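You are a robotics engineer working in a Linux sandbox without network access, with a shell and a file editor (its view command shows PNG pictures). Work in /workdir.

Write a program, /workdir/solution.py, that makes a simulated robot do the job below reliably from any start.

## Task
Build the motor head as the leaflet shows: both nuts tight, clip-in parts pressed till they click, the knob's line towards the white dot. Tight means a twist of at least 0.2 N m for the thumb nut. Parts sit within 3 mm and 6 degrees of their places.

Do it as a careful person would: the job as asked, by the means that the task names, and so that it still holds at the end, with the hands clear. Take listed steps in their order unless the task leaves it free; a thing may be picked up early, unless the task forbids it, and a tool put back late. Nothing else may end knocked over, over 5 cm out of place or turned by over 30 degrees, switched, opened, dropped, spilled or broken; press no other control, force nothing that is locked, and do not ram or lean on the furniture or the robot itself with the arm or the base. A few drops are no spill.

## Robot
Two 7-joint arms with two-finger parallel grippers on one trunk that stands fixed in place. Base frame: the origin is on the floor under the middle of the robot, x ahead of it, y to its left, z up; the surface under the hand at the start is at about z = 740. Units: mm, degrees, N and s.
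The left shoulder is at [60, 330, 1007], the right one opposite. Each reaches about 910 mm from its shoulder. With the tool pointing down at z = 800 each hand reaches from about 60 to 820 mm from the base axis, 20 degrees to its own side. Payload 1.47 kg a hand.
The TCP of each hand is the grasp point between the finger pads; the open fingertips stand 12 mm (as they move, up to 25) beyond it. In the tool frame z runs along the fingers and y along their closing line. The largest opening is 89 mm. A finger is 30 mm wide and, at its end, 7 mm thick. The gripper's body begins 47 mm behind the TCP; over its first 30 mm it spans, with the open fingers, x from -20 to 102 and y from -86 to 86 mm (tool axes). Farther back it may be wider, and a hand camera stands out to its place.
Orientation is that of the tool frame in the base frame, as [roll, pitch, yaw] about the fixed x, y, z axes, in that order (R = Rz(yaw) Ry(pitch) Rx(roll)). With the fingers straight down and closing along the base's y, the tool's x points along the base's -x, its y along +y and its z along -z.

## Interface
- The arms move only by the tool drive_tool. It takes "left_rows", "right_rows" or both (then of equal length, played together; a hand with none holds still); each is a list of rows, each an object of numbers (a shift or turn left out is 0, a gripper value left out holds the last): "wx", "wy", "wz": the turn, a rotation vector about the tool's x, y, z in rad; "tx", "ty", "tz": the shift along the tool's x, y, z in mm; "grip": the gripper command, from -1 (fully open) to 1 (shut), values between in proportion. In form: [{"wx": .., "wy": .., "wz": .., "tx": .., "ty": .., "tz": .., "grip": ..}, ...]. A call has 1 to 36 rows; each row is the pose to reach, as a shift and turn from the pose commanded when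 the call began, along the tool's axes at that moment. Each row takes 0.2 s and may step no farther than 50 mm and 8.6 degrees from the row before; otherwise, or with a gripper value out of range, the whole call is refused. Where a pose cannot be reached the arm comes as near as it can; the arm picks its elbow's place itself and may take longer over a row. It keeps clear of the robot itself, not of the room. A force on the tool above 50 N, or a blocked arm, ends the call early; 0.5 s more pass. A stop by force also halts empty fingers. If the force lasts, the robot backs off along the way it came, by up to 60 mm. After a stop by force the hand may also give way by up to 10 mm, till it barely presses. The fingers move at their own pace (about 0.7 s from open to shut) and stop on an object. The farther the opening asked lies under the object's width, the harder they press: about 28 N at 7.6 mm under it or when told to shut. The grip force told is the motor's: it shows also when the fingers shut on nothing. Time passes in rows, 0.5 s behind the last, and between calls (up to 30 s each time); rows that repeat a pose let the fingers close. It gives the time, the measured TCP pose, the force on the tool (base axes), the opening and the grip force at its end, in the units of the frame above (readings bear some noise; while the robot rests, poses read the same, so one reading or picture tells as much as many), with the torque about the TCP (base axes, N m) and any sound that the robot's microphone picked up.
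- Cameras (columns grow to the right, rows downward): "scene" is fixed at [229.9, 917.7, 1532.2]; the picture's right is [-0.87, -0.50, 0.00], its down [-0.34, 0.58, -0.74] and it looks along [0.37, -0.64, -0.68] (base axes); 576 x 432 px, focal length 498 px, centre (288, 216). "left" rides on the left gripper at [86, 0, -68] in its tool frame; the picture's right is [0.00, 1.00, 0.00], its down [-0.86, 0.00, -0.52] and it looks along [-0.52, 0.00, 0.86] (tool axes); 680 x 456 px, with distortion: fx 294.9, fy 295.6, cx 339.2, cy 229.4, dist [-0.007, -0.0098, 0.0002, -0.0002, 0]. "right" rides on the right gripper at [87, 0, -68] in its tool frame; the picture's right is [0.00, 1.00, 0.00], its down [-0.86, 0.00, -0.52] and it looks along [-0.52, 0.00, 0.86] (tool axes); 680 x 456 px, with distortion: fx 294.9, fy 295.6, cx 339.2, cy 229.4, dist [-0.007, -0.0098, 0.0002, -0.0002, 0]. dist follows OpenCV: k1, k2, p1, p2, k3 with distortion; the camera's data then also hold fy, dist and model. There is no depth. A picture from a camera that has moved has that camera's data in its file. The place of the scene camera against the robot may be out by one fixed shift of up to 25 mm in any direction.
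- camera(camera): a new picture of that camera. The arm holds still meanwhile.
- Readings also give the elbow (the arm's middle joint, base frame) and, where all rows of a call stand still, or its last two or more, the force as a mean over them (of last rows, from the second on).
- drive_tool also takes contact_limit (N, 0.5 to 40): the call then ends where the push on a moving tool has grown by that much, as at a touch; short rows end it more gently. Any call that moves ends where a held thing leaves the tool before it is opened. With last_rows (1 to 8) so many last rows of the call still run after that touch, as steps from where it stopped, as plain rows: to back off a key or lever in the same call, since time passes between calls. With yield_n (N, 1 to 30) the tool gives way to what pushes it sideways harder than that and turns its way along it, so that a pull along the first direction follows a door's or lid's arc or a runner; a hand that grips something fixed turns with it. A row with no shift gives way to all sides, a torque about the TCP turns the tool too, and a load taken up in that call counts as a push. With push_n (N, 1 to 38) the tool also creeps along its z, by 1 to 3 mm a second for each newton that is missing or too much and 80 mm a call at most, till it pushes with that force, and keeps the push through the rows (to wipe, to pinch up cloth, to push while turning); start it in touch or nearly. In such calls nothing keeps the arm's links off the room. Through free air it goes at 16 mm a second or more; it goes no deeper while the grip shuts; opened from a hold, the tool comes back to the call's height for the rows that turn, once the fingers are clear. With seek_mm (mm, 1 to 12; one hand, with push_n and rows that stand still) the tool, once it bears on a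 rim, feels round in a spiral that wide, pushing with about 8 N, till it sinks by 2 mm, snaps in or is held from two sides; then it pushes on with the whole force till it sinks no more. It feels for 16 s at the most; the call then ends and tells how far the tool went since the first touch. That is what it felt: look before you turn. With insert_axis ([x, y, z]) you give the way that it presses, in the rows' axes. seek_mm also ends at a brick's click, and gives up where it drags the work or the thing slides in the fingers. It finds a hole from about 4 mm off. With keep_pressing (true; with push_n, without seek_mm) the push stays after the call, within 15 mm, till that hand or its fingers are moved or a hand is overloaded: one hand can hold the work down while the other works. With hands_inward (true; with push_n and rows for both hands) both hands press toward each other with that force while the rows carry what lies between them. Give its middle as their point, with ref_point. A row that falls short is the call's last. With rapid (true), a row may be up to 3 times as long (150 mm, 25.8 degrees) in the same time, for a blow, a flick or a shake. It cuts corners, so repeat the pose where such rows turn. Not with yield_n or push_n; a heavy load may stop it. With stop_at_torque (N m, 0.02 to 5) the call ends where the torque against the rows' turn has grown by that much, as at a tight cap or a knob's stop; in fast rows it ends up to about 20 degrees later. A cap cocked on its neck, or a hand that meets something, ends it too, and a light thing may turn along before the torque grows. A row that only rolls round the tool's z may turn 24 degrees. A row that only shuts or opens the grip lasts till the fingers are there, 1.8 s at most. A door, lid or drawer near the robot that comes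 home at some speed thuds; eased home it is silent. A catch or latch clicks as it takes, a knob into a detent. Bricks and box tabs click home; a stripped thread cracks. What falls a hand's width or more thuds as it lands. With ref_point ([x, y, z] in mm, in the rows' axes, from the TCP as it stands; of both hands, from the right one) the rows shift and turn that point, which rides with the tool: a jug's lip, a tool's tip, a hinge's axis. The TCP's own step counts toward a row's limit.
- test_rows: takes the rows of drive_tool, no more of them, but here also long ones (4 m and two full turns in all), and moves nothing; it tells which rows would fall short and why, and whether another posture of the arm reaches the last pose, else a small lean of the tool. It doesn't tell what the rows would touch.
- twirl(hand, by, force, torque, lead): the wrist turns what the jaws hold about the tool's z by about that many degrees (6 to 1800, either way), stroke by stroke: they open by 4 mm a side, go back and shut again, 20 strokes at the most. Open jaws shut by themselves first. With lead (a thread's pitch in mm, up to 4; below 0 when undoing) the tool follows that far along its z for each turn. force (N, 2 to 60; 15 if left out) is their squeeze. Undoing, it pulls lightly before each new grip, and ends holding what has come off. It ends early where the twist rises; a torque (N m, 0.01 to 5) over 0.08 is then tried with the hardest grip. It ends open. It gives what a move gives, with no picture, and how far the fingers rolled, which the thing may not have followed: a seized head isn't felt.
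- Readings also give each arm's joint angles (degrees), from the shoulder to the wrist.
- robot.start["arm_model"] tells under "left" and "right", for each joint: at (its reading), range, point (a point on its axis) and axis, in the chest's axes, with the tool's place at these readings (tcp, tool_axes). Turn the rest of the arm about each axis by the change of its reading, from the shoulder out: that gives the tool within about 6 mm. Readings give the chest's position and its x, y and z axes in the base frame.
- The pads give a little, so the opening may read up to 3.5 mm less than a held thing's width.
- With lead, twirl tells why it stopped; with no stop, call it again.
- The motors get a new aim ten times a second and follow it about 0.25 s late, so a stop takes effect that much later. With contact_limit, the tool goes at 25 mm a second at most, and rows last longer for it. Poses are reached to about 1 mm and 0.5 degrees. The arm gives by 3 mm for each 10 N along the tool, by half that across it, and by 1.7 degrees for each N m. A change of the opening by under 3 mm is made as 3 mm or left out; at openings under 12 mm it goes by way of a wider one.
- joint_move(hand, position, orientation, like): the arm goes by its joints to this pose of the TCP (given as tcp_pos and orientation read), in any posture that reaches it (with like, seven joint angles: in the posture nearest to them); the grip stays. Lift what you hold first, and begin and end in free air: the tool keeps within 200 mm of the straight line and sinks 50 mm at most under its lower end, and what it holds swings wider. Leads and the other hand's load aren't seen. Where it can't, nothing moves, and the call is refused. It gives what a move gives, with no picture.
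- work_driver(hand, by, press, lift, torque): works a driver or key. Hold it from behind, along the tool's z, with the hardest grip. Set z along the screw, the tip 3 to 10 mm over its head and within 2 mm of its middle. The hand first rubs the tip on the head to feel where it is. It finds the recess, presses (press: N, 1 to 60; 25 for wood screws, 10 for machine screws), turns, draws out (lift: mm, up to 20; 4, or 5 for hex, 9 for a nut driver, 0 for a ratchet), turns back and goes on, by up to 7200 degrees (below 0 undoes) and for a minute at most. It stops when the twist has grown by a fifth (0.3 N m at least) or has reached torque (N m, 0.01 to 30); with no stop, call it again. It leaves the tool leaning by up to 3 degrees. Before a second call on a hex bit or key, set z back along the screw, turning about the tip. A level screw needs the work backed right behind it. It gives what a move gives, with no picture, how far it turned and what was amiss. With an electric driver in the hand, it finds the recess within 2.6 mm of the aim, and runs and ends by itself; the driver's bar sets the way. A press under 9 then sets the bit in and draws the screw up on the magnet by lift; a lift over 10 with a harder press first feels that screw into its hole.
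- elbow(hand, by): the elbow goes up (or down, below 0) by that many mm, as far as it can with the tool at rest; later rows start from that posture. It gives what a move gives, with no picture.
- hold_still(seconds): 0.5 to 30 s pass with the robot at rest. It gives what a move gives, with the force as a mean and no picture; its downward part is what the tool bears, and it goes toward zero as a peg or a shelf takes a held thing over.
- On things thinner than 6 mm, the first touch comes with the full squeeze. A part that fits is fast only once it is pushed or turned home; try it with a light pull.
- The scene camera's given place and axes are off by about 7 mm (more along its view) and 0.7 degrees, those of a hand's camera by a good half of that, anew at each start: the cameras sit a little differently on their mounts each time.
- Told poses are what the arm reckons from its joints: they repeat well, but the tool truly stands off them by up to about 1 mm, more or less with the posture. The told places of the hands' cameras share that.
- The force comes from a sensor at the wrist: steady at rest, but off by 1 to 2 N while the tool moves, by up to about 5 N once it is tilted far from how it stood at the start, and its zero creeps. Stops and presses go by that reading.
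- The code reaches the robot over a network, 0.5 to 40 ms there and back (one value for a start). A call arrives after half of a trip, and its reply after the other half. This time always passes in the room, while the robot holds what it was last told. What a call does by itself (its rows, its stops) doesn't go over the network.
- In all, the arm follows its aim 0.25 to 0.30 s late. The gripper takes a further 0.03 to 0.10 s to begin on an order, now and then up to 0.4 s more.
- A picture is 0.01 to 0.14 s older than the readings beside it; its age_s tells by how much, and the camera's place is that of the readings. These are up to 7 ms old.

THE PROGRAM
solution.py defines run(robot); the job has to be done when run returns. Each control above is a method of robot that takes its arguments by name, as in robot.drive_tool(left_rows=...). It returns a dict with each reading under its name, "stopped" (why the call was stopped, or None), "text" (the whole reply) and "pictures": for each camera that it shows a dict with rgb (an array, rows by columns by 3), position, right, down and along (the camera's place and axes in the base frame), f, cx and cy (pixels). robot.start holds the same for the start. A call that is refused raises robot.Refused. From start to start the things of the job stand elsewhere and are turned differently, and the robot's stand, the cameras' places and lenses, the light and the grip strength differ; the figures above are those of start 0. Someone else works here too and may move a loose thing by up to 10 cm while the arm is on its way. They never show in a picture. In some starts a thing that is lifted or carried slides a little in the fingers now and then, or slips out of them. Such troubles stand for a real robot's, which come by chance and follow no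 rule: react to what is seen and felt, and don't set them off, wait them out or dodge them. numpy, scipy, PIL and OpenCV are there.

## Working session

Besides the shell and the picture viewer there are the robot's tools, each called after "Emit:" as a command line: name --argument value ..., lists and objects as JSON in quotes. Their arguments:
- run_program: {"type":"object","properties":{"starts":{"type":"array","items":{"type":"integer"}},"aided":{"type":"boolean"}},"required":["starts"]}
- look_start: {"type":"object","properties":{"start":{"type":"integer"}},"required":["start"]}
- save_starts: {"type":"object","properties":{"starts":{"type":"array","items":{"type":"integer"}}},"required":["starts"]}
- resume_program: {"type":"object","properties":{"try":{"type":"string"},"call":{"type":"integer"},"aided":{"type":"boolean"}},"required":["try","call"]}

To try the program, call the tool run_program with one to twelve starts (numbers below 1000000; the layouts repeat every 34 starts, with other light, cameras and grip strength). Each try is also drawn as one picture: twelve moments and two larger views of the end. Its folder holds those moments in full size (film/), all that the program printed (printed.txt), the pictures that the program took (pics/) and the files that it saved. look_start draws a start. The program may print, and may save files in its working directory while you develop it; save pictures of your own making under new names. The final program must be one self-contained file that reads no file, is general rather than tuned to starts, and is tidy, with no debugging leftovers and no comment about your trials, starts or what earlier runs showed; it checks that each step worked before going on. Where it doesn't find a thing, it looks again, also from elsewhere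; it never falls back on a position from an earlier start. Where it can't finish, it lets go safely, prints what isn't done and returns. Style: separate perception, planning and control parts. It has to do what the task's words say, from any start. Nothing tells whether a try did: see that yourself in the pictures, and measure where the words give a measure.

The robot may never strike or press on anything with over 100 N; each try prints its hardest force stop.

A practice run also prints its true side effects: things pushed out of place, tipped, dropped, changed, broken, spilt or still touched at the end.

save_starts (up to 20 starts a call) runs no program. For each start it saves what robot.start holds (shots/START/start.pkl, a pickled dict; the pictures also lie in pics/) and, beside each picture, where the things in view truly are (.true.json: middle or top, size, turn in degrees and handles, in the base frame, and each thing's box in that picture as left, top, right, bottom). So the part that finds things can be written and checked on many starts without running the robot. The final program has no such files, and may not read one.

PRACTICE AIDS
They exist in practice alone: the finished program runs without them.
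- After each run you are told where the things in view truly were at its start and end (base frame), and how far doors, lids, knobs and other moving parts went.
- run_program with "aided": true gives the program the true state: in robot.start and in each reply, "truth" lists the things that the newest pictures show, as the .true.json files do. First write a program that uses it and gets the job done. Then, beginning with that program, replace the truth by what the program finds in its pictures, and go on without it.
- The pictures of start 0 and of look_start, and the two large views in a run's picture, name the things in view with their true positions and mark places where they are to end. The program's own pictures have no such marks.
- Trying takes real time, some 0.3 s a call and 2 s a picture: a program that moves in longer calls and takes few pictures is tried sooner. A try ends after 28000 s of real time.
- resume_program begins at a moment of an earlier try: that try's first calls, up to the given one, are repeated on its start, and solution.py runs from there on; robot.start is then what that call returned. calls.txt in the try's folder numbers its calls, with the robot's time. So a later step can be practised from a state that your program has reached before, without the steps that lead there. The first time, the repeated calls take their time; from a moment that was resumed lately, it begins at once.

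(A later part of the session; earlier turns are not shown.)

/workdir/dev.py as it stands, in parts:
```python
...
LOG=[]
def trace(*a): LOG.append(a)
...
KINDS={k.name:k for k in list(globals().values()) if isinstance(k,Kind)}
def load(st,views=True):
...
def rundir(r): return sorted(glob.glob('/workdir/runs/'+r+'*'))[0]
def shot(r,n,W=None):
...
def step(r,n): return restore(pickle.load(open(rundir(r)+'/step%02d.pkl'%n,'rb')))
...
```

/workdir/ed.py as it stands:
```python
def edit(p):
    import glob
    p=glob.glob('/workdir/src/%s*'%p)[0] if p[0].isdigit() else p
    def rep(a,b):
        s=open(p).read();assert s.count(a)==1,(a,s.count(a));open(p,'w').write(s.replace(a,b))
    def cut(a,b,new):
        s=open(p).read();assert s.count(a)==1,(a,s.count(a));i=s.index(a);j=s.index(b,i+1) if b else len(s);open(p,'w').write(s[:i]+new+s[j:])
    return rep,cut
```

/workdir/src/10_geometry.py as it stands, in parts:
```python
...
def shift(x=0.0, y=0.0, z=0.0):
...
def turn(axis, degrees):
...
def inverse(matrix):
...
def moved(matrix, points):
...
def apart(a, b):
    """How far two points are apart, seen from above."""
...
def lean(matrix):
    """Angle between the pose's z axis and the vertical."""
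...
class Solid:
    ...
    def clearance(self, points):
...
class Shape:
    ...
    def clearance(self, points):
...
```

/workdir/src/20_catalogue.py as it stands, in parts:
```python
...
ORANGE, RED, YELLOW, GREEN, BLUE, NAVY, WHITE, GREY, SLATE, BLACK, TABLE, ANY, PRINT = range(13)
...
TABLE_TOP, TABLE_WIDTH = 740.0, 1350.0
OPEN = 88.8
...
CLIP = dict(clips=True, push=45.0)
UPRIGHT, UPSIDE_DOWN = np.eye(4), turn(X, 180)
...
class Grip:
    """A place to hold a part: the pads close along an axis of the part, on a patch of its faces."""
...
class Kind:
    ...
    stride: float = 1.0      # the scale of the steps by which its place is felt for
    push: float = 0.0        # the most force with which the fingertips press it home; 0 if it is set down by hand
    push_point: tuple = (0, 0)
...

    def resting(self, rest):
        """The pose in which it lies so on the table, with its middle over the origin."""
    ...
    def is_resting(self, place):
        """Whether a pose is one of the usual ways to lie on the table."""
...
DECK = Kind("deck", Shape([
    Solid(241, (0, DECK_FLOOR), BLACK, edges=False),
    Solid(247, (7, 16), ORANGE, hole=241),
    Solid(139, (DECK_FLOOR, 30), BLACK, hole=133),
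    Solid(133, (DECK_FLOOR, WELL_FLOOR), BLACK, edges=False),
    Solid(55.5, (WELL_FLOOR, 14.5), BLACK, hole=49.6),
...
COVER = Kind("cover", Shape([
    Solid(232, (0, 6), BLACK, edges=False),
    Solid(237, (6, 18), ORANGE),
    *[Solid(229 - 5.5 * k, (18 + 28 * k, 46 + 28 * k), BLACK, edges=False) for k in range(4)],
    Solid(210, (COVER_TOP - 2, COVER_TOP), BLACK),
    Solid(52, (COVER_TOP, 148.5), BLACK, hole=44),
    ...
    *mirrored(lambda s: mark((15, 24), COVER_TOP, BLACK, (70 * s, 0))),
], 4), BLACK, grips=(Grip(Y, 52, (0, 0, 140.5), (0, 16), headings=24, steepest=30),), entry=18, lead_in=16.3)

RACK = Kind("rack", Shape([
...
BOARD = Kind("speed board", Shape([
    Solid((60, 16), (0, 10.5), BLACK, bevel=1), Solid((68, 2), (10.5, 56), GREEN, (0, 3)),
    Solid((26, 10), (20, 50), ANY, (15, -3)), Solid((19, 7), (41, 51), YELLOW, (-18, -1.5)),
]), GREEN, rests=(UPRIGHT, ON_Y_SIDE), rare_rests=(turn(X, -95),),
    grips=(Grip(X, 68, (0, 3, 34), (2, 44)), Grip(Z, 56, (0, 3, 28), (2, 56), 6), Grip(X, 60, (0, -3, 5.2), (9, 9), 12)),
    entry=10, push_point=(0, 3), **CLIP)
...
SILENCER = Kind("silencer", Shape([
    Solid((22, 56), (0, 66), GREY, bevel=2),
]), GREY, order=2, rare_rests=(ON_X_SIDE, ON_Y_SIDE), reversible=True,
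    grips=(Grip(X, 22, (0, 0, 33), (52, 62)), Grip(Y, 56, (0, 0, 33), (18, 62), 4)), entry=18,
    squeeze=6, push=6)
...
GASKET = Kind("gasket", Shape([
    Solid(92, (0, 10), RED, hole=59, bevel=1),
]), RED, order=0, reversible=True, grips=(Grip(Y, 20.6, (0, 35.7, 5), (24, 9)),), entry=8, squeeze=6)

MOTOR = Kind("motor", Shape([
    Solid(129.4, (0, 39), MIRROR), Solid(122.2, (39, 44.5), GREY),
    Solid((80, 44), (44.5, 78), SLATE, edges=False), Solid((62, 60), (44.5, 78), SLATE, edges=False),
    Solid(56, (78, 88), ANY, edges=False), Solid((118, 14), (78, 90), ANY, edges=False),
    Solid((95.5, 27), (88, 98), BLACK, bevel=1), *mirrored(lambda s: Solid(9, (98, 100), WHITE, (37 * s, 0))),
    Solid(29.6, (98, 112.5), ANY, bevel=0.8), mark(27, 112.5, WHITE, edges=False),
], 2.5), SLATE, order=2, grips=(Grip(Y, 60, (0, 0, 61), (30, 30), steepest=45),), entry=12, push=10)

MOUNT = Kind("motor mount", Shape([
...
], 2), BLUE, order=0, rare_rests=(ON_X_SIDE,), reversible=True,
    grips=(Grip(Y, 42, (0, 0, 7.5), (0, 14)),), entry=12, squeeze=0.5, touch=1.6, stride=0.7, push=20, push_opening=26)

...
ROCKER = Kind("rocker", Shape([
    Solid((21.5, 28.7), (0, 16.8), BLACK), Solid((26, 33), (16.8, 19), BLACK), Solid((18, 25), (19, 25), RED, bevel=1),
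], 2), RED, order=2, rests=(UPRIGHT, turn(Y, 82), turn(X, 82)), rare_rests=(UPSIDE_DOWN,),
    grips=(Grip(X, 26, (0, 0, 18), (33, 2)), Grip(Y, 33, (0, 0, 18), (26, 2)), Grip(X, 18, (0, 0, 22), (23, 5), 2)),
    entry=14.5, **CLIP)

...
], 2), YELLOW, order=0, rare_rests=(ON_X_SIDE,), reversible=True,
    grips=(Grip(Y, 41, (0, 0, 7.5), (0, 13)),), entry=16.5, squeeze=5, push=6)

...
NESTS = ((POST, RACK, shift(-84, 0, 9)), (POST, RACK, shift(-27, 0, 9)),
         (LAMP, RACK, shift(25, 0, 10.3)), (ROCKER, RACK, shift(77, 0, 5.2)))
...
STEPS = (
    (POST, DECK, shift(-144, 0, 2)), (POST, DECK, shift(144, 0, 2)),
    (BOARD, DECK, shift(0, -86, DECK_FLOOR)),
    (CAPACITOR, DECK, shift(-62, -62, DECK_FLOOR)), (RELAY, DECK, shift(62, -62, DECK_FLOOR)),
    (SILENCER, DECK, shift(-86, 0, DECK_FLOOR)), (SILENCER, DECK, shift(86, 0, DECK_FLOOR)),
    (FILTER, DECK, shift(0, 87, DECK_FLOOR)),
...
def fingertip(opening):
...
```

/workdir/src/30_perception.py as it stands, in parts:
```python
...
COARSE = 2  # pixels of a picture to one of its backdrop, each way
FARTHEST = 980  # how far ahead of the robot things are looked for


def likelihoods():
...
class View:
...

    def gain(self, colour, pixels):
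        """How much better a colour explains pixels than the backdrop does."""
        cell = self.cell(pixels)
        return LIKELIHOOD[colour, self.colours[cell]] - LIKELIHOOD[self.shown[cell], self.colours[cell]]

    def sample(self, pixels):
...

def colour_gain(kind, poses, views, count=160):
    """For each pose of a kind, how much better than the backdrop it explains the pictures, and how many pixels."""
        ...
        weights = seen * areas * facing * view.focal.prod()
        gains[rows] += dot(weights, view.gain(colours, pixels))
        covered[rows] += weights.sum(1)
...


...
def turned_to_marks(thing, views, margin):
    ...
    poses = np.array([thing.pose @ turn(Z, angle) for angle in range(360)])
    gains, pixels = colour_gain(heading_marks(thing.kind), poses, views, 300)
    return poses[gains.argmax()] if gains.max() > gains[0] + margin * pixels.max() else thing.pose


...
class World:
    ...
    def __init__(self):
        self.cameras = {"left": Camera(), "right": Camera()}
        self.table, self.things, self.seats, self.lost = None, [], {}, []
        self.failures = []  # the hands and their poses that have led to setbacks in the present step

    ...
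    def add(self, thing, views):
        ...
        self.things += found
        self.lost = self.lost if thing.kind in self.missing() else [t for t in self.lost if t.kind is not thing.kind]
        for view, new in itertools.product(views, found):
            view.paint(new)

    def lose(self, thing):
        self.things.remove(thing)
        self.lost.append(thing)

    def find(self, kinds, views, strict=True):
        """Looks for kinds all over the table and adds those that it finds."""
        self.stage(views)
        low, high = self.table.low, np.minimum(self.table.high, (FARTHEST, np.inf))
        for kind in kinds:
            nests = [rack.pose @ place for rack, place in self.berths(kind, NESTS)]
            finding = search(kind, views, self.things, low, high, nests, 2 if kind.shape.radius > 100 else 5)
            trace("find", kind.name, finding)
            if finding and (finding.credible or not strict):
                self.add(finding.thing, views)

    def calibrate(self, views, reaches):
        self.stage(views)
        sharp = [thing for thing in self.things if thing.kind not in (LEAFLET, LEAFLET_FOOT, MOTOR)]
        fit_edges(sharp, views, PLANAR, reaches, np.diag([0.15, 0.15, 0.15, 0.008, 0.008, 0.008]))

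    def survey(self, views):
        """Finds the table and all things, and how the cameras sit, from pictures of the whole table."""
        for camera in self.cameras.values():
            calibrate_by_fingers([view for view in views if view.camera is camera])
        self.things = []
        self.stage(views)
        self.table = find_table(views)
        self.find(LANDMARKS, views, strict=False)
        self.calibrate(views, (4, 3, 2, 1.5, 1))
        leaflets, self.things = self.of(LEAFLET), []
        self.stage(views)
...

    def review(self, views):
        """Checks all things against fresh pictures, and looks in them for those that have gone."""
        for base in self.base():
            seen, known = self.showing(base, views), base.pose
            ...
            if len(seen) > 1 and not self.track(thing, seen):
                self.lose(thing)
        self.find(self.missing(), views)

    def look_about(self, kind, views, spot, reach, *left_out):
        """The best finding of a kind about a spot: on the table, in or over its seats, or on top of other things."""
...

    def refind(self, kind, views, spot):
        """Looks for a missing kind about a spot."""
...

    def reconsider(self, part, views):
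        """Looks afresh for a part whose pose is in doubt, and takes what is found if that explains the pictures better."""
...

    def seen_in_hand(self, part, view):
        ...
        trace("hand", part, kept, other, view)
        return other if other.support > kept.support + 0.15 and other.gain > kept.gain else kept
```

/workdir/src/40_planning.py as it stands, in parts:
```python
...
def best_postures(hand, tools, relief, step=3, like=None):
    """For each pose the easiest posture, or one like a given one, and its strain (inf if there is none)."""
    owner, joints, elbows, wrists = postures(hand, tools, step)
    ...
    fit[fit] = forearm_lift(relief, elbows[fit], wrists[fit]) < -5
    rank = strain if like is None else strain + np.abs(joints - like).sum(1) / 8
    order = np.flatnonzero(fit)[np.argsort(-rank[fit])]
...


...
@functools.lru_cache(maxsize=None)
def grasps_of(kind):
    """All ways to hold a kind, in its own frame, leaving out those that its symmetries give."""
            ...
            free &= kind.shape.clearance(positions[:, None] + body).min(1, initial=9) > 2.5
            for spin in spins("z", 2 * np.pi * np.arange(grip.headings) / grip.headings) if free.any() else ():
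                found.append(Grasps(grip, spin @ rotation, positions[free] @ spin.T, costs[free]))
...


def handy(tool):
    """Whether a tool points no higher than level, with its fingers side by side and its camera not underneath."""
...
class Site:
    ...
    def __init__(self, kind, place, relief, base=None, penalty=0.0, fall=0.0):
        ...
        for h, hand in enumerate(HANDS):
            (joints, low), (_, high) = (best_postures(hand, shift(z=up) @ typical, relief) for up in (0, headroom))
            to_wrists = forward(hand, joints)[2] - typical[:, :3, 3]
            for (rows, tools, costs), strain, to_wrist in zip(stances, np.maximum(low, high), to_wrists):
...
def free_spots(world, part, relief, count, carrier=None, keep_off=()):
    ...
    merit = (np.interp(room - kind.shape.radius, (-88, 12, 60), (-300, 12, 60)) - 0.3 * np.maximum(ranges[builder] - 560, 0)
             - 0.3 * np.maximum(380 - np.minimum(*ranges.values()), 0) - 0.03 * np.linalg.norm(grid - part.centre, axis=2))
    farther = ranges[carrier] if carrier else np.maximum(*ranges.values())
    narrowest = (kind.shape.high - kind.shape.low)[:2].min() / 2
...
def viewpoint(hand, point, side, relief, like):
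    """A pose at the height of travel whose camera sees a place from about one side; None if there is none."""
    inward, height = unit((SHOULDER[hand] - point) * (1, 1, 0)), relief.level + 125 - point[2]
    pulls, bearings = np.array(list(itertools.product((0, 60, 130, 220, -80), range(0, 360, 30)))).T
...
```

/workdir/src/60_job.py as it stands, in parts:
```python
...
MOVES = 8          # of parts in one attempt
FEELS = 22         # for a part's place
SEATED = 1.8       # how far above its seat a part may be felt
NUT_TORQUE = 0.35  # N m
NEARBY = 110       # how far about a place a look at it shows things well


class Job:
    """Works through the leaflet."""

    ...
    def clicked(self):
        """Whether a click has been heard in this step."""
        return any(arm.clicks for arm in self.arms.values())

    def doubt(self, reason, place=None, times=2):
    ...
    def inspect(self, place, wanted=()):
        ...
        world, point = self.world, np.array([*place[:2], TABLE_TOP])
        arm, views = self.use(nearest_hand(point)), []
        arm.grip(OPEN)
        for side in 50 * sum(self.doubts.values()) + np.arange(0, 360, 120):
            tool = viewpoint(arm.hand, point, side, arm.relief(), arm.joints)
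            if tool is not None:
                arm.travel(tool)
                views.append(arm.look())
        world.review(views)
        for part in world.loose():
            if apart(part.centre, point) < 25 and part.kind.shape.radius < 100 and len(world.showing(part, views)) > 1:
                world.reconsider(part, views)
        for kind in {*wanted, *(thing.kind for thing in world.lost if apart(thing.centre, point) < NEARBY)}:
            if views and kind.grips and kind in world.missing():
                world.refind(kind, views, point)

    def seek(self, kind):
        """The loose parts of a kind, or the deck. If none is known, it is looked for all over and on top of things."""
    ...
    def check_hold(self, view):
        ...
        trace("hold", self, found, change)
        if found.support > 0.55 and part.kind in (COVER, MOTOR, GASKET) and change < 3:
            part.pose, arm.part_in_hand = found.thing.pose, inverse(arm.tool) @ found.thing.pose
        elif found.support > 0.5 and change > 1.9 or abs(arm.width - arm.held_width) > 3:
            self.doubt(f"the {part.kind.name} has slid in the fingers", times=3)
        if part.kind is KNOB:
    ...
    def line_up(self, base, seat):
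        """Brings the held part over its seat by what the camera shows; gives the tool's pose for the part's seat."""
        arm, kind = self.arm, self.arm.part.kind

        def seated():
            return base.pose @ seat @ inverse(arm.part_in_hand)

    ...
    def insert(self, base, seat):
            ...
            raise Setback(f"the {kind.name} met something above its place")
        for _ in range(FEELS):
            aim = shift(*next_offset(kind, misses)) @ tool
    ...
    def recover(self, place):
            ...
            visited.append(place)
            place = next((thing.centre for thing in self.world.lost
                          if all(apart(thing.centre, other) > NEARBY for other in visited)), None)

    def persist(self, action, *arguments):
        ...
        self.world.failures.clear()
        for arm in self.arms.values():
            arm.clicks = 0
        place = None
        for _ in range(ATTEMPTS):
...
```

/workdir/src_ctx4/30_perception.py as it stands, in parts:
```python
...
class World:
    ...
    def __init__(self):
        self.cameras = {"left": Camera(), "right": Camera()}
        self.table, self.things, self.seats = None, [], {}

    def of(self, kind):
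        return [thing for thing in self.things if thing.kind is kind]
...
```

```bash
cd /workdir && cp -r src src_ctx9 && ./py - <<'E'
from ed import edit
rep,cut=edit('30')
rep('''    def gain(self, colour, pixels):
        """How much better a colour explains pixels than the backdrop does."""
        cell = self.cell(pixels)
        return LIKELIHOOD[colour, self.colours[cell]] - LIKELIHOOD[self.shown[cell], self.colours[cell]]
''','''    def gain(self, colour, pixels, ground=None):
        """How much better a colour explains pixels than another one does, or else the backdrop."""
        cell = self.cell(pixels)
        ground = self.shown[cell] if ground is None else ground
        return LIKELIHOOD[colour, self.colours[cell]] - LIKELIHOOD[ground, self.colours[cell]]
''')
rep('def colour_gain(kind, poses, views, count=160):','def colour_gain(kind, poses, views, count=160, ground=None):')
rep('view.gain(colours, pixels))','view.gain(colours, pixels, ground))')
rep('''poses, views, 300)
    return poses[gains.argmax()] if gains.max() > gains[0] + margin''','''poses, views, 300, BLACK)
    return poses[gains.argmax()] if gains.max() > max(gains[0], 0) + margin''')
rep('''kept.support + 0.15 and other.gain > kept.gain else kept''','''kept.support + (0.15 if other.gain > kept.gain else 0.35) else kept''')
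rep,cut=edit('60')
rep('''        if found.support > 0.55 and part.kind in (COVER, MOTOR, GASKET) and change < 3:
''','''        if found.support > PLAIN_IN_HAND.get(part.kind, 1) and change < (6 if found.support > 0.72 else 3):
''')
rep('''abs(arm.width - arm.held_width) > 3:
''','''abs(arm.width - arm.held_width) > 3 or part.kind is COVER:
''')
rep('''FEELS = 22         # for a part's place
''','')
rep('''shows things well
''','''shows things well

# The parts whose pose in the fingers a picture tells well, if it bears out that share of their edges.
PLAIN_IN_HAND = {COVER: 0.65, MOTOR: 0.55, GASKET: 0.55}
''')
rep('range(FEELS)','range(kind.feels)')
rep('''        arm, kind = self.arm, self.arm.part.kind
        tool = self.line_up(base, seat)
''','''        arm, kind = self.arm, self.arm.part.kind
        tool = self.line_up(base, seat)
        self.forget_clicks()
''')
rep('''        """Whether a click has been heard in this step."""
        return any(arm.clicks for arm in self.arms.values())
''','''        """Whether a click has been heard since the part was last brought to its seat."""
        return any(arm.clicks for arm in self.arms.values())

    def forget_clicks(self):
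        for arm in self.arms.values():
            arm.clicks = 0
''')
rep('''        for arm in self.arms.values():
            arm.clicks = 0
        place = None''','''        self.forget_clicks()
        place = None''')
rep,cut=edit('20')
rep('''    push: float = 0.0 ''','''    feels: int = 22          # how often its place is felt for in one hold; in a light grip it creeps with each touch
    push: float = 0.0 ''')
rep('''entry=18,
    squeeze=6, push=6)''','''entry=18,
    lead_in=9, squeeze=6, feels=8, push=6)''')
rep('''order=0, reversible=True, grips=(Grip(Y, 20.6, (0, 35.7, 5), (24, 9)),), entry=8, squeeze=6)''','''order=0, reversible=True,
    grips=(Grip(Y, 20.6, (0, 35.7, 5), (24, 9)),), entry=8, lead_in=4.5, squeeze=6, feels=8)''')
rep('''entry=12, squeeze=0.5, touch=1.6, stride=0.7, push=20, push_opening=26)''','''entry=12,
    lead_in=5.5, squeeze=0.5, touch=1.6, stride=0.8, feels=7, push=20, push_opening=26)''')
rep('entry=16.5, squeeze=5, push=6','entry=16.5, squeeze=5, feels=8, push=6')
rep(''', Grip(X, 60, (0, -3, 5.2), (9, 9), 12)),''','''),''')
rep('''Grip(Y, 33, (0, 0, 18), (26, 2)), Grip(X, 18, (0, 0, 22), (23, 5), 2)),
    entry=14.5, **CLIP)''','''Grip(Y, 33, (0, 0, 18), (26, 2), 3), Grip(X, 18, (0, 0, 22), (23, 5), 2),
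           Grip(X, 21.5, (0, 0, 8), (26, 14), 8), Grip(Y, 28.7, (0, 0, 8), (19, 14), 8)), entry=14.5, lead_in=6, **CLIP)''')
rep,cut=edit('40')
rep('''"""For each pose the easiest posture, or one like a given one, and''','''"""For each pose the easiest posture, or one like a given one (or its own given one), and''')
rep('''strain + np.abs(joints - like).sum(1) / 8''','''strain + np.abs(joints - np.broadcast_to(like, (len(tools), 7))[owner]).sum(1) / 8''')
rep('''            (joints, low), (_, high) = (best_postures(hand, shift(z=up) @ typical, relief) for up in (0, headroom))
''','''            joints, low = best_postures(hand, typical, relief)
            raised, high = best_postures(hand, shift(z=headroom) @ typical, relief, like=joints)
            high[np.abs(raised - joints).max(1) > 40 + headroom / 3] += 30
''')
rep('''- 0.03 * np.linalg.norm(grid - part.centre, axis=2))''','''- 0.03 * np.linalg.norm(grid - part.centre, axis=2)
             - 0.25 * np.maximum(130 - world.table.inset(grid), 0))''')
E
cat t_rest.py; cat t_kin.py | head -70
```

```text
from dev import *
W=load(36,False)
for n,(kind,bk,seat) in enumerate(STEPS):
    b=W.of(bk)[0];p=[t for t in W.loose() if t.kind is kind][0]
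    if kind is not STEPS[n-1][0] and kind.name in sys.argv:
      spot=free_spots(W,p,relief_without(W,p),1)[0]
      for r in kind.rare_rests:
        p.pose=shift(*spot[:2])@turn(Z,40)@kind.resting(r);t=time.time();s=''
        for k in range(6):
            m=next_move(W,[p],b,seat)
            if m is None: s+=' FAIL';break
            if isinstance(m,Slide): s+=' NUDGE';break
            put=m.place@inverse(m.part.pose)@m.take
            s+=' %s%s(%d>%d w%d lean%d fall%.0f)'%(m.part.kind.name if m.part.kind is not kind else '',m.hand[0],180-lean(m.take)+.5,180-lean(put)+.5,m.grip.width,lean(m.place)+.5,740-lowest_point(put,m.grip.width,np.zeros((0,3))));m.part.pose=m.place
            if m.base is b: break
        print(kind.name,'lean %.0f'%lean(r),s,'%.0fs'%(time.time()-t),flush=True)
    p.pose=b.pose@seat;W.seats[p]=seat
"""offline run of the whole job against a kinematic stand-in; args: starts (start = layout + 34*k; k>1 adds mishaps)"""
from dev import *
import dev
dev.ATTEMPTS=6
def simulate(st):
    rng=np.random.default_rng(st);W=load(34+st%34,False);wild=st>=102;notes=[];t0=time.time();count=collections.Counter()
    def jog(t,s,a):
        p=twisted(t.pose,np.r_[rng.normal(0,s,2),0,0,0,np.radians(rng.normal(0,a))],t.centre);W.place(t,p)
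    if st>=68:
        for t in W.loose():
            if t.centre[2]<756 or t.kind not in (POST,LAMP,ROCKER): jog(t,.7,1)
    def scatter(t,near,far,tumble):
        for k in range(300):
            a=rng.uniform(0,6.3);c=near[:2]+rng.uniform(.2,1)*(far+k)*np.array([np.cos(a),np.sin(a)])
            rests=t.kind.rests*2+t.kind.rare_rests
            p=shift(*c)@turn(Z,rng.uniform(0,360))@t.kind.resting(rests[rng.integers(len(rests))]) if tumble else shift(*(c-t.centre[:2]))@t.pose
            pts=moved(p,t.kind.shape.points)
            if W.table.inset(pts).min()>0 and clearance(pts,W.others(t),5).min()>1: t.pose=p;return
    class Fake(Arm):
        def __init__(s,hand):
            s.hand,s.world,s.part,s.w,s.clicks=hand,W,None,88.8,0
            s.q=posture_for(hand,parking_pose(hand),relief_without(W));s.aim=s.errand=s.tool
        tool=property(lambda s:forward(s.hand,s.q)[0]);joints=property(lambda s:s.q);width=property(lambda s:s.w)
        def grip(s,o): s.w=o
        def swing(s,tool,joints,splits=3): s.q=joints;s.aim=tool;count['swing']+=1
        def follow(s,way,step,**o):
            for g in way:
                _,J,_,_=postures(s.hand,g[None],1);J=J[((J>JOINT_RANGE[:,0])&(J<JOINT_RANGE[:,1])).all(1)]
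                if not len(J): raise Setback('UNREACHABLE')
                s.q=J[np.abs(J-s.q).sum(1).argmin()];s.aim=g
        def look(s): return None
        def arrive(s,a): s.aim=a
        def take(s,part,grip,tool,squeeze): s.w=grip.width;s.part,s.part_in_hand=part,inverse(tool)@part.pose
    class J(Job):
        def __init__(s):
            s.world=W;s.arms={h:Fake(h) for h in HANDS};s.arm,s.transfer=s.arms['left'],None
            s.doubts,s.bad_spots,s.dragged,s.stirred=collections.Counter(),[],np.zeros(3),True
        def watch(s,t,v): return 0
        def check_hold(s,v): pass
        def check_seat(s,*a): pass
        def carry_out(s,tr):
            count['moves']+=1;count[tr.part.kind.name]+=1
            if wild and rng.random()<.06 and tr.part.kind.is_resting(tr.part.pose):
                scatter(tr.part,tr.part.centre,100,False);raise Setback('(moved)',tr.part.centre)
            return Job.carry_out(s,tr)
        def slide(s,d): Job.slide(s,d);jog(d.thing,1,2);count["slide "+d.thing.kind.name]+=6*(d.thing.kind is not DECK)
        def insert(s,base,seat):
            arm=s.arm;tool=s.line_up(base,seat)
            if wild and rng.random()<.12 and arm.part.kind not in (COVER,MOTOR):
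                p=arm.part;arm.part=None;scatter(p,(s.transfer.take if rng.random()<.5 else tool)[:3,3],60,True);raise Setback('(dropped)',p.centre)
            if wild and rng.random()<.06: raise Setback('(slid)')
            gap=release_gap(arm.relief(),tool,s.transfer.grip,arm.part.kind)
            if gap is None: raise Setback('badly')
            arm.move(shift(z=gap)@tool)
        def press_home(s,part,seat):
            s.arms['left'].clicks=1
            for a in s.arms.values(): a.feel=lambda g,l,a=a:a.move(shift(z=6)@g) or True;a.press=lambda *x:0
            try: Job.press_home(s,part,seat)
            finally:
                for a in s.arms.values(): del a.feel
    Fake.tighten=lambda s,t:setattr(s,'part',None)
    W.gone=lambda v:[];W.review=lambda v:0;W.showing=lambda *a:[]
    LOG.clear();dev.print=lambda *a:0
    left=J().build();stepn=0
    for l in LOG:
        if l[0]=='step': stepn=l[1]
        if l[0]=='SETBACK' and (str(l[1])[0]!='(' or left and stepn==20-len(left)): notes.append('%d:%s'%(stepn,str(l[1]).replace('the ','')))
    notes=['%s x%d'%kv for kv in collections.Counter(notes).items()]
    print(st,'LEFT %d'%len(left) if left else 'ok','%.0fs'%(time.time()-t0),'moves',count.pop('moves'),'swings',count.pop('swing'),{k:v for k,v in count.items() if v>5},'; '.join(notes),flush=True)
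    if left: pickle.dump(dict(cams={},table=(W.table.low,W.table.high),things=[(t.kind.name,t.pose,W.seats.get(t)) for t in W.things]),open('/tmp/fail%d.pkl'%st,'wb'))
```

```bash
cd /workdir && ./py - <<'E'
from ed import edit
rep,cut=edit('30')
rep('''        self.table, self.things, self.seats, self.lost = None, [], {}, []
''','''        self.table, self.things, self.seats = None, [], {}
        self.losses = []    # things as they were last known, each time that one has gone
''')
rep('''        self.lost = self.lost if thing.kind in self.missing() else [t for t in self.lost if t.kind is not thing.kind]
''','')
cut('''    def lose(self, thing):''','''    def calibrate(self, views, reaches)''','''    def lose(self, thing):
        self.things.remove(thing)
        self.losses.append(thing)

    def lost(self):
        """The things that are missing now as they were last known, the latest first."""
        return [thing for thing in reversed(self.losses) if thing.kind in self.missing()]

    def trusts(self, finding):
        """Whether to act on a finding. The oftener its kind has gone from that place, the better it has to be."""
        if finding is None or not finding.credible or self.table.inset(finding.thing.centre) < -10:
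            return False
        gone = sum(t.kind is finding.thing.kind and apart(t.centre, finding.thing.centre) < 30 for t in self.losses)
        return finding.quality > min(1.4 + 0.8 * gone, 3.5)

    def find(self, kinds, views, strict=True, about=None):
        """Looks for kinds all over the table, and for some more closely about a spot each; adds those that it finds."""
        self.stage(views)
        low, high = self.table.low, np.minimum(self.table.high, (FARTHEST, np.inf))
        for kind in kinds:
            nests = [rack.pose @ place for rack, place in self.berths(kind, NESTS)]
            findings = [search(kind, views, self.things, low, high, nests, 2 if kind.shape.radius > 100 else 5)]
            trace("find", kind.name, findings[0])
            if about and kind in about and not (findings[0] and findings[0].sure):
                findings.append(self.look_about(kind, views, about[kind], 170))
            best = max(filter(self.trusts if strict else None, findings), key=lambda f: f.quality, default=None)
            if best:
                self.add(best.thing, views)

''')
rep('''    def review(self, views):
        """Checks all things against fresh pictures, and looks in them for those that have gone."""
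''','''    def review(self, views, spot=None, wanted=()):
        """Checks all things against fresh pictures, and looks in them for those that have gone.

        What has gone from about a spot, and some kinds besides, are looked for more closely there."""
''')
rep('''                self.lose(thing)
        self.find(self.missing(), views)
''','''                self.lose(thing)
        near = [thing.kind for thing in self.lost() if spot is not None and apart(thing.centre, spot) < NEARBY]
        self.find(self.missing(), views, about=dict.fromkeys([*wanted, *near], spot))
''')
cut('''    def refind(self, kind, views, spot):''','''    def reconsider(''','')
rep('''things are looked for
''','''things are looked for
NEARBY = 110  # how far about a place a look at it shows things well
''')
rep,cut=edit('60')
rep('''NEARBY = 110       # how far about a place a look at it shows things well
''','')
cut('''        arm, views = self.use(nearest_hand(point)), []
''','''    def seek(''','''        arm, views = self.use(nearest_hand(point)), []
        point[2] += max(arm.relief().lift(point[None], 12), 0) / 2
        arm.grip(OPEN)
        for side in 50 * sum(self.doubts.values()) + np.arange(0, 360, 120):
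            tool = viewpoint(arm.hand, point, side, arm.relief(), arm.joints)
            if tool is not None:
                arm.travel(tool)
                views.append(arm.look())
        world.review(views, point, wanted)
        for part in world.loose():
            if apart(part.centre, point) < 25 and part.kind.shape.radius < 100 and len(world.showing(part, views)) > 1:
                world.reconsider(part, views)

''')
rep('for thing in self.world.lost\n','for thing in self.world.lost()\n')
rep,cut=edit('40')
rep('relief.level + 125 - point[2]','relief.level + 125 - TABLE_TOP')
rep,cut=edit('30')
rep('if about and kind in about and not','if about and kind in about and kind.grips and not')
rep,cut=edit('t_kin.py')
rep('W.review=lambda v:0','W.review=lambda *v:0')
E
grep -n "\.lost\b\|refind" src/*.py | cut -c1-150; tail -4 t_kin.py; cat t_survey.py | head -30
(timeout 550 ./py t_rest.py 'speed board' rocker > /tmp/rest.txt 2>&1 &) ; timeout 500 ./py t_kin.py 68 69 70 71 72 73 74 75; cat /tmp/rest.txt
```

```text
src/30_perception.py:714:        near = [thing.kind for thing in self.lost() if spot is not None and apart(thing.centre, spot) < NEARBY]
src/30_perception.py:727:        trace("refind", kind.name, best, views)
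src/60_job.py:399:            place = next((thing.centre for thing in self.world.lost()
    print(st,'LEFT %d'%len(left) if left else 'ok','%.0fs'%(time.time()-t0),'moves',count.pop('moves'),'swings',count.pop('swing'),{k:v for k,v in count.items() if v>5},'; '.join(notes),flush=True)
    if left: pickle.dump(dict(cams={},table=(W.table.low,W.table.high),things=[(t.kind.name,t.pose,W.seats.get(t)) for t in W.things]),open('/tmp/fail%d.pkl'%st,'wb'))
if __name__=='__main__':
    for st in sys.argv[1:]: simulate(int(st))
from dev import *
for st in map(int,sys.argv[1:]):
    W=World();V,cams,truth=survey(st,W);t=time.time();LOG.clear()
    W.survey(V);out=[]
    out+=['LOST %s q%.1f s%.2f'%(l[1].kind.name,l[2].quality,l[2].support) for l in LOG if l[0]=='track' and l[2].support+.05*np.clip(l[2].quality,0,4)<.72]
    for _,n,f in [l for l in LOG if l[0]=='find'][len(LANDMARKS):]:
        if f is None: out.append(n+' NONE');continue
        th=f.thing;tr=[a for a in truth if NAMES.get(a['name']) is th.kind]
        e=min([np.linalg.norm(th.centre-a['centre']) for a in tr],default=-1)
        if e>2.5 or (f.quality<3.5 or f.support<.6) and th.kind not in(LEAFLET,): out.append('%s q%.1f s%.2f l%d e%.0f'%(n,f.quality,f.support,lean(th.pose),e))
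    L=W.of(LEAFLET)[0];W.stage(V,L);out.append('L%.2f'%judge(Thing(LEAFLET,L.pose),V).support)
    old=pickle.load(open(f'worlds_old/{st}.pkl','rb'))[2]
    for n,p in old:
        d=min([np.linalg.norm(x.centre-Thing(KINDS[n],p).centre) for x in W.of(KINDS[n])],default=99)
        if d>2 and 'leaflet' not in n: out.append('CHANGED %s %.0f'%(n,d))
    print(st,round(time.time()-t),[k.name for k in W.missing()],'; '.join(out),flush=True)
    pickle.dump(({h:(c.offset,c.pivot) for h,c in cams.items()},(W.table.low,W.table.high),[(t.kind.name,t.pose) for t in W.things]),open(f'worlds/{st}.pkl','wb'))
68 ok 94s moves 23 swings 107 {} 
69 ok 117s moves 26 swings 134 {} 
70 ok 129s moves 26 swings 137 {} 
71 ok 110s moves 26 swings 115 {} 
speed board lean 95  NUDGE 20s
rocker lean 180  l(30>68 w21 lean82 fall-9) l(52>30 w26 lean0 fall-133) 30s
```

```bash
cd /workdir && ./py - <<'E'
from dev import *
print({k.name:sum(len(f.costs) for f in grasps_of(k)) for k in KINDS.values() if k.grips})
from ed import edit
rep,cut=edit('20')
rep('''Grip(Z, 56, (0, 3, 28), (2, 56), 6)),''','''Grip(Z, 56, (0, 3, 28), (2, 56), 6), Grip(X, 60, (0, -3, 5.2), (9, 9), 12)),''')
rep,cut=edit('40')
rep('''            for spin in spins("z", 2 * np.pi''','''            jutting = kind.shape.hull[np.abs((kind.shape.hull - grip.centre) @ grip.axis) > grip.width / 2 + 2]
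            free &= hand_kind(round(grip.width)).shape.clearance((jutting - positions[:, None]) @ rotation).min(1, initial=9) > 1.5
            for spin in spins("z", 2 * np.pi''')
E
./py - <<'E'
from dev import *
t=time.time();print({k.name:sum(len(f.costs) for f in grasps_of(k)) for k in KINDS.values() if k.grips},time.time()-t)
E
(timeout 450 ./py t_rest.py 'speed board' rocker 'cord post' > /tmp/rest.txt 2>&1 &) ; timeout 450 ./py t_kin.py 76 77 78; cat /tmp/rest.txt
```

```text
{'cover': 5856, 'cord post': 4092, 'speed board': 2307, 'capacitor': 1144, 'relay': 2288, 'silencer': 2520, 'exhaust filter': 2596, 'gasket': 456, 'motor': 74, 'motor mount': 3054, 'thumb nut': 3180, 'pilot lens': 3328, 'rocker': 5119, 'knob': 81648, 'air filter pad': 3028, 'vent cap': 2756, 'handle': 1331}
{'cover': 5856, 'cord post': 3905, 'speed board': 3703, 'capacitor': 1144, 'relay': 2288, 'silencer': 2520, 'exhaust filter': 2596, 'gasket': 456, 'motor': 74, 'motor mount': 3054, 'thumb nut': 3180, 'pilot lens': 3328, 'rocker': 2913, 'knob': 81648, 'air filter pad': 3028, 'vent cap': 2756, 'handle': 1331} 11.597036600112915
76 ok 88s moves 23 swings 111 {} 
77 ok 180s moves 25 swings 125 {} 
cord post lean 180  l(30>45 w15 lean105 fall-4) l(15>10 w25 lean80 fall-3) l(35>45 w25 lean0 fall-25) 97s
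cord post lean 105  l(14>25 w25 lean80 fall-3) l(50>30 w25 lean0 fall-28) 21s
```

```bash
cd /workdir && pkill -f t_rest; pkill -f t_kin; ps aux --sort=-%cpu | head -4 | cut -c1-150; ./py - <<'E'
from dev import *
c=collections.Counter()
for f in grasps_of(ROCKER): c[f.grip.width]+=len(f.costs)
print(c,[(round(180-lean(f.rotation)),len(f.costs),round(f.costs.min(),1)) for f in grasps_of(ROCKER) if f.grip.width==18])
src=open('src_ctx9/40_planning.py').read();i=src.index('def grasps_of');exec(src[i:src.index('def handy')])
c=collections.Counter()
for f in grasps_of(ROCKER): c[f.grip.width]+=len(f.costs)
print(c,[(round(180-lean(f.rotation)),len(f.costs),round(f.costs.min(),1)) for f in grasps_of(ROCKER) if f.grip.width==18])
E
(timeout 300 ./py t_rest.py 'speed board' > /tmp/rest.txt 2>&1 &) ; timeout 300 ./py t_rest.py rocker; cat /tmp/rest.txt
```

```text
USER       PID %CPU %MEM    VSZ   RSS TTY      STAT START   TIME COMMAND
root       449  0.8  0.0      0     0 ?        I    05:31   3:19 [kdamond.0]
root         1  0.7  0.3  66204 13772 ?        S<Ll 05:31   2:46 /process_api --firecracker-init --addr 0.0.0.0:2024 --max-ws-buffer-size 32768 --bloc
Counter({33: 1291, 26: 756, 28.7: 451, 21.5: 381, 18: 34}) [(75, 3, np.float64(7.3)), (60, 2, np.float64(13.2)), (45, 4, np.float64(12.4)), (30, 4, np.float64(8.6)), (15, 4, np.float64(4.1)), (15, 4, np.float64(4.1)), (30, 4, np.float64(8.6)), (45, 4, np.float64(12.4)), (60, 2, np.float64(13.2)), (75, 3, np.float64(7.3))]
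Counter({28.7: 1775, 33: 1291, 21.5: 1199, 26: 756, 18: 98}) [(135, 2, np.float64(14.9)), (105, 7, np.float64(7.3)), (75, 7, np.float64(7.3)), (60, 2, np.float64(13.2)), (45, 7, np.float64(12.4)), (30, 9, np.float64(8.6)), (15, 9, np.float64(4.1)), (0, 12, np.float64(2.0)), (15, 9, np.float64(4.1)), (30, 9, np.float64(8.6)), (45, 7, np.float64(12.4)), (60, 2, np.float64(13.2)), (75, 7, np.float64(7.3)), (105, 7, np.float64(7.3)), (135, 2, np.float64(14.9))]
rocker lean 180  l(30>68 w21 lean82 fall-10) l(52>30 w26 lean0 fall-133) 21s
```

```bash
cd /workdir && pkill -f t_rest; sed -i 's/@ rotation).min(1, initial=9) > 1.5/@ rotation).min(1, initial=9) > 0.9/' src/40_planning.py && (timeout 400 ./py t_rest.py 'speed board' > /tmp/rest.txt 2>&1 &) ; ./py - <<'E'
from dev import *
print([(round(180-lean(f.rotation)),len(f.costs),round(f.costs.min(),1)) for f in grasps_of(ROCKER) if f.grip.width==18])
E
timeout 300 ./py t_kin.py 78; cat /tmp/rest.txt
```

```text
[(75, 7, np.float64(7.3)), (60, 2, np.float64(13.2)), (45, 4, np.float64(12.4)), (30, 4, np.float64(8.6)), (15, 5, np.float64(4.1)), (0, 6, np.float64(2.0)), (15, 5, np.float64(4.1)), (30, 4, np.float64(8.6)), (45, 4, np.float64(12.4)), (60, 2, np.float64(13.2)), (75, 7, np.float64(7.3))]
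78 ok 261s moves 25 swings 112 {} 
```

```bash
cd /workdir && cat /tmp/rest.txt; pkill -f t_rest; free -m | head -2; timeout 400 ./py - <<'E'
from dev import *
W=load(36,False);kind,bk,seat=STEPS[2];b=W.of(DECK)[0];p=W.of(BOARD)[0]
rel=relief_without(W,p);spot=free_spots(W,p,rel,1)[0];print(spot)
t=time.time();grasps_of(BOARD);print(time.time()-t)
fam=grasps_of(BOARD);idx=np.concatenate([[k]*len(f.costs) for k,f in enumerate(fam)])
def show(s): 
    ok=np.isfinite(s.costs).any(0);return sorted({(fam[k].grip.width,int(round(np.degrees(np.arctan2(fam[k].rotation[1,2],-fam[k].rotation[2,2]))))) for k in idx[ok]})
for r in kind.rare_rests+kind.rests:
  S=set();t=time.time()
  for a in range(0,360,90):
    S|=set(show(Site(BOARD,shift(*spot[:2])@turn(Z,a)@kind.resting(r),rel)))
  print(lean(r),sorted(S),time.time()-t)
print(show(Site(BOARD,b.pose@seat,rel,b)))
p.pose=shift(*spot[:2])@turn(Z,40)@kind.resting(kind.rare_rests[0]);t=time.time()
m=plan_transfer(W,p,b,seat);print(time.time()-t,LOG[-1],m and (m.grip.width,lean(m.place),180-lean(m.take)))
E
```

```text
               total        used        free      shared  buff/cache   available
Mem:            3984         427        3398          13         417        3556
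[530. -55. 740.]
3.133037567138672
95.0 [(60, 45), (60, 60), (60, 75), (60, 90), (60, 105), (60, 120), (60, 135)] 0.30413222312927246
0.0 [(68, -75), (68, -60), (68, -45), (68, -30), (68, -15), (68, 0), (68, 15), (68, 30), (68, 45), (68, 60)] 0.2184302806854248
90.0 [(56, -90), (60, -90), (60, -75), (68, -135), (68, -120), (68, -105), (68, -90), (68, -75), (68, -60), (68, -45)] 0.2573094367980957
[(68, -45), (68, -30), (68, -15), (68, 0), (68, 15), (68, 30), (68, 45), (68, 60), (68, 75)]
8.866064548492432 ('plan', 'speed board', np.float64(inf)) None
```

```bash
cd /workdir && sed -i 's/Grip(X, 60, (0, -3, 5.2), (9, 9), 12)/Grip(X, 68, (0, 2.5, 18), (3, 15), 12)/' src/20_catalogue.py && (timeout 200 ./py t_rest.py 'speed board' > /tmp/rest.txt 2>&1 &) ; timeout 400 ./py - <<'E'
import cProfile,pstats,t_kin
cProfile.run('t_kin.simulate(78)','/tmp/prof')
import io;s=io.StringIO();pstats.Stats('/tmp/prof',stream=s).sort_stats('cumtime').print_stats(22);print('\n'.join(l[:45]+l[45:].split('/')[-1] for l in s.getvalue().split('\n')[12:30]))
E
cat /tmp/rest.txt
```

```text
78 ok 257s moves 25 swings 112 {} 
       22    0.000    0.000  256.672   11.66760_job.py:402(persist)
       20    0.001    0.000  249.752   12.48860_job.py:372(fit)
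       20    0.001    0.000  238.963   11.94860_job.py:348(bring)
      504    1.759    0.003  208.562    0.41440_planning.py:264(__init__)
       45    0.000    0.000  205.746    4.572 {built-in method builtins.next}
       25    0.000    0.000  205.564    8.22340_planning.py:565(next_move)
       50    0.005    0.000  205.562    4.11140_planning.py:572(<genexpr>)
       25    0.028    0.001  205.557    8.22240_planning.py:440(plan_transfer)
   360236    3.719    0.000  172.809    0.00040_planning.py:290(_stance)
    74517   56.220    0.001  164.193    0.00240_planning.py:179(hand_lift)
      456    0.038    0.000  147.687    0.32440_planning.py:429(stops)
   157253   33.537    0.000   76.360    0.00040_planning.py:143(lift)
      354    2.269    0.006   35.458    0.10040_planning.py:124(__init__)
      348    0.004    0.000   35.036    0.10140_planning.py:157(relief_without)
   471759   23.356    0.000   34.729    0.00040_planning.py:152(<genexpr>)
       25    0.001    0.000   32.647    1.306t_kin.py:41(carry_out)
       25    0.001    0.000   32.647    1.30660_job.py:232(carry_out)
   149034    9.744    0.000   30.151    0.00040_planning.py:173(underside)
speed board lean 95  NUDGE 185s
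```

```bash
cd /workdir && cat > /tmp/b.py <<'E'
from dev import *
W=load(36,False);kind,bk,seat=STEPS[2];b=W.of(DECK)[0];p=W.of(BOARD)[0]
rel=relief_without(W,p);spot=free_spots(W,p,rel,1)[0]
place=shift(*spot[:2])@turn(Z,0)@kind.resting(kind.rare_rests[0])
print(moved(place,np.array([[34,2,10.5],[34,4,10.5],[34,2,25],[34,2,56],[0,8,0],[0,8,10]]))[:,2]-740)
for f in grasps_of(BOARD):
    if f.grip is BOARD.grips[2]:
        R=place[:3,:3]@f.rotation
        if handy(R):
            l=hand_lift(rel,R,moved(place,f.positions),f.grip.openings,TIGHT)+1.2
            print(round(180-lean(R)),l.min().round(1),end='; ')
print(fingertip(68),fingertip(78))
E
./py - < /tmp/b.py
```

```text
[5.98 3.98 4.71 2.01 0.92 0.04]
25 1.1; 10 -0.4; 5 -0.2; 20 0.3; 35 3.8; 50 27.2; 65 51.0; 80 76.2; 35 3.8; 20 0.3; 5 -0.2; 10 -0.4; 25 1.1; 40 23.2; 55 38.0; 70 54.2; 85 74.4; 18.949794855663562 16.05772228646444
```

```bash
cd /workdir && sed -i 's/Grip(X, 68, (0, 2.5, 18), (3, 15), 12)/Grip(X, 68, (0, 1.7, 17), (3, 13), 12)/' src/20_catalogue.py && ./py - < /tmp/b.py; timeout 100 ./py t_rest.py 'speed board'
```

```text
[5.98 3.98 4.71 2.01 0.92 0.04]
25 0.7; 10 -0.9; 5 -0.5; 20 -0.6; 35 3.4; 50 26.7; 65 49.8; 80 75.3; 35 3.4; 20 -0.6; 5 -0.5; 10 -0.9; 25 0.7; 40 22.7; 55 36.7; 70 53.2; 85 73.6; 18.949794855663562 16.05772228646444
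```

```bash
cd /workdir && sed -i 's/Grip(X, 68, (0, 1.7, 17), (3, 13), 12)/Grip(X, 60, (0, -3, 5.2), (9, 9), 12)/' src/20_catalogue.py && ./py - <<'E'
from ed import edit
rep,cut=edit('40')
cut('def plan_toppling(','def blockers(','''def plan_toppling(world, part):
    """A move that turns a part more upright, and lets it go a little above the table; None if there is none."""
    relief = relief_without(world, part)
    start, spots = Site(part.kind, part.pose, relief), free_spots(world, part, relief, 3)
    for fall in (14, 45) if np.isfinite(start.costs).any() else ():
        sites = [site for spot in spots for site in stops(part.kind, spot, relief, world.table, fall)
                 if lean(site.pose) < lean(part.pose) - 30]
        costs = [link_costs(start, site).min() for site in sites]
        if np.isfinite(costs).any():
            return link(part, start, sites[np.argmin(costs)])
    return None


''')
E
timeout 200 ./py t_rest.py 'speed board'
```

```text
(no output)
```

```bash
cd /workdir && timeout 400 ./py - <<'E'
from dev import *
W=load(36,False);kind,bk,seat=STEPS[2];b=W.of(DECK)[0];p=W.of(BOARD)[0]
rel=relief_without(W,p);spot=free_spots(W,p,rel,1)[0]
p.pose=shift(*spot[:2])@turn(Z,40)@kind.resting(kind.rare_rests[0]);t=time.time()
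print(kind.is_resting(p.pose))
m=plan_toppling(W,p);print(time.time()-t,m and (m.grip.width,lean(m.place),180-lean(m.take),180-lean(m.place@inverse(p.pose)@m.take)),flush=True)
p.pose=m.place;t=time.time()
m=plan_transfer(W,p,b,seat);print(time.time()-t,LOG[-1:],m and (m.grip.width,lean(m.place),180-lean(m.take),m.base is b))
E
```

```text
False
29.42029571533203 NoneTraceback (most recent call last):
  File "<stdin>", line 7, in <module>
AttributeError: 'NoneType' object has no attribute 'place'
```

```bash
cd /workdir && grep -n "Grip(X, 68" src/20_catalogue.py; timeout 400 ./py - <<'E'
from dev import *
W=load(36,False);kind,bk,seat=STEPS[2];b=W.of(DECK)[0];p=W.of(BOARD)[0]
rel=relief_without(W,p);spot=free_spots(W,p,rel,1)[0]
place=shift(*spot[:2])@kind.resting(UPRIGHT)
for f in grasps_of(BOARD):
    if f.grip is BOARD.grips[2]:
        R=place[:3,:3]@f.rotation
        if handy(R):
            l=hand_lift(rel,R,moved(place,f.positions),f.grip.openings,TIGHT)+1.2
            print(int(round(np.degrees(np.arctan2(f.rotation[1,2],-f.rotation[2,2])))),l.min().round(1),end='; ')
E
```

```text
167:    grips=(Grip(X, 68, (0, 3, 34), (2, 44)), Grip(Z, 56, (0, 3, 28), (2, 56), 6), Grip(X, 60, (0, -3, 5.2), (9, 9), 12)),
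30 29.5; 15 9.0; 15 9.0; 30 29.5; 45 24.8; 60 40.2; 75 55.5; -75 90.5; 90 73.0; -90 106.0; 
```

```bash
cd /workdir && sed -i 's/for fall in (14, 45)/for fall in (14, 58)/' src/40_planning.py; timeout 400 ./py - <<'E'
from dev import *
W=load(36,False);kind,bk,seat=STEPS[2];b=W.of(DECK)[0];p=W.of(BOARD)[0]
rel=relief_without(W,p);spot=free_spots(W,p,rel,1)[0]
p.pose=shift(*spot[:2])@turn(Z,40)@kind.resting(kind.rare_rests[0]);t=time.time()
m=plan_toppling(W,p);print(time.time()-t,m and (m.grip.width,lean(m.place),180-lean(m.take),180-lean(m.place@inverse(p.pose)@m.take)),flush=True)
E
grep -n "def put_down" -A18 src/60_job.py | tail -14; grep -n "fall" src/40_planning.py | cut -c1-140 | head -5
```

```text
30.450714826583862 None
161-        early = 24 + 10 * self.doubts["any"]
162-        arm.descend(arm.hover(tool), shift(z=early) @ tool)
163-        arm.feel(shift(z=5) @ tool, 3, step=3) or arm.feel(shift(z=-12) @ tool, 3)
164-        if arm.tool[2, 3] > tool[2, 3] + 4:
165-            arm.feel(tool, 7)
166-        off = abs(arm.tool[2, 3] - tool[2, 3])
167-        trace("set down", arm.tool[2, 3] - tool[2, 3])
168-        self.bad_spots.pop()
169-        arm.part, part.pose = None, place
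170-        arm.leave(self.transfer.grip)
171-        if off > 4 or self.transfer.grip.patch is None or not part.kind.is_resting(place):
172-            self.inspect(part.centre)
173-
174-    def line_up(self, base, seat):
264:    def __init__(self, kind, place, relief, base=None, penalty=0.0, fall=0.0):
265:        self.kind, self.pose, self.base, self.fall = kind, place, base, fall
298:        allowed = 0.0 if screwed else max(self.entry - 4, self.fall)
429:def stops(kind, spot, relief, table, fall=0.0):
430:    """Sites at a spot on the table where a part can be put down, or let fall a little, to be taken anew."""
```

```bash
cd /workdir && ./py - <<'E'
from ed import edit
rep,cut=edit('40')
s=open('src_ctx9/40_planning.py').read()
cut('def plan_toppling(','def blockers(',s[s.index('def plan_toppling('):s.index('def blockers(')])
E
timeout 400 ./py - <<'E'
from dev import *
# replay of the review after the silencer was left leaning (try 033, start 50) with the new code
L=open(rundir('033_start50')+'/log.txt').read().split('\n');i=[k for k,l in enumerate(L) if l.startswith('SETBACK') and 'silencer' in l][0];print(L[i],L[i+1][:120])
n=[int(l.split()[0][1:]) for l in L[i:] if l.endswith(' camera')][:3]
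W=shot('033_start50',n[0])[0];V=[shot('033_start50',k,W)[1] for k in n]
spot=moved(W.of(DECK)[0].pose,STEPS[len(W.seats)][2][:3,3]);t=time.time();W.review(V,spot)
print(time.time()-t,[(x.centre,round(lean(x.pose))) for x in W.of(SILENCER)],[(l[0],l[2] and (round(l[2].quality,1),round(l[2].support,2))) for l in LOG if l[0] in('find','refind')])
E
./py build.py
```

```text
SETBACK the silencer isn't seated call 522  DIFF silencer [630. 273. 790.] in deck [-85.9  -5.   17. ] yaw -180.0 tilt 27.0 model off [ 3.6 -1.   9.3]
11.993134260177612 [(array([ 565.58, -234.52,  773.  ]), 0), (array([628.95, 272.66, 790.04]), 26)] [('find', (np.float64(2.9), np.float64(0.48))), ('refind', (np.float64(4.7), np.float64(0.94)))]
```

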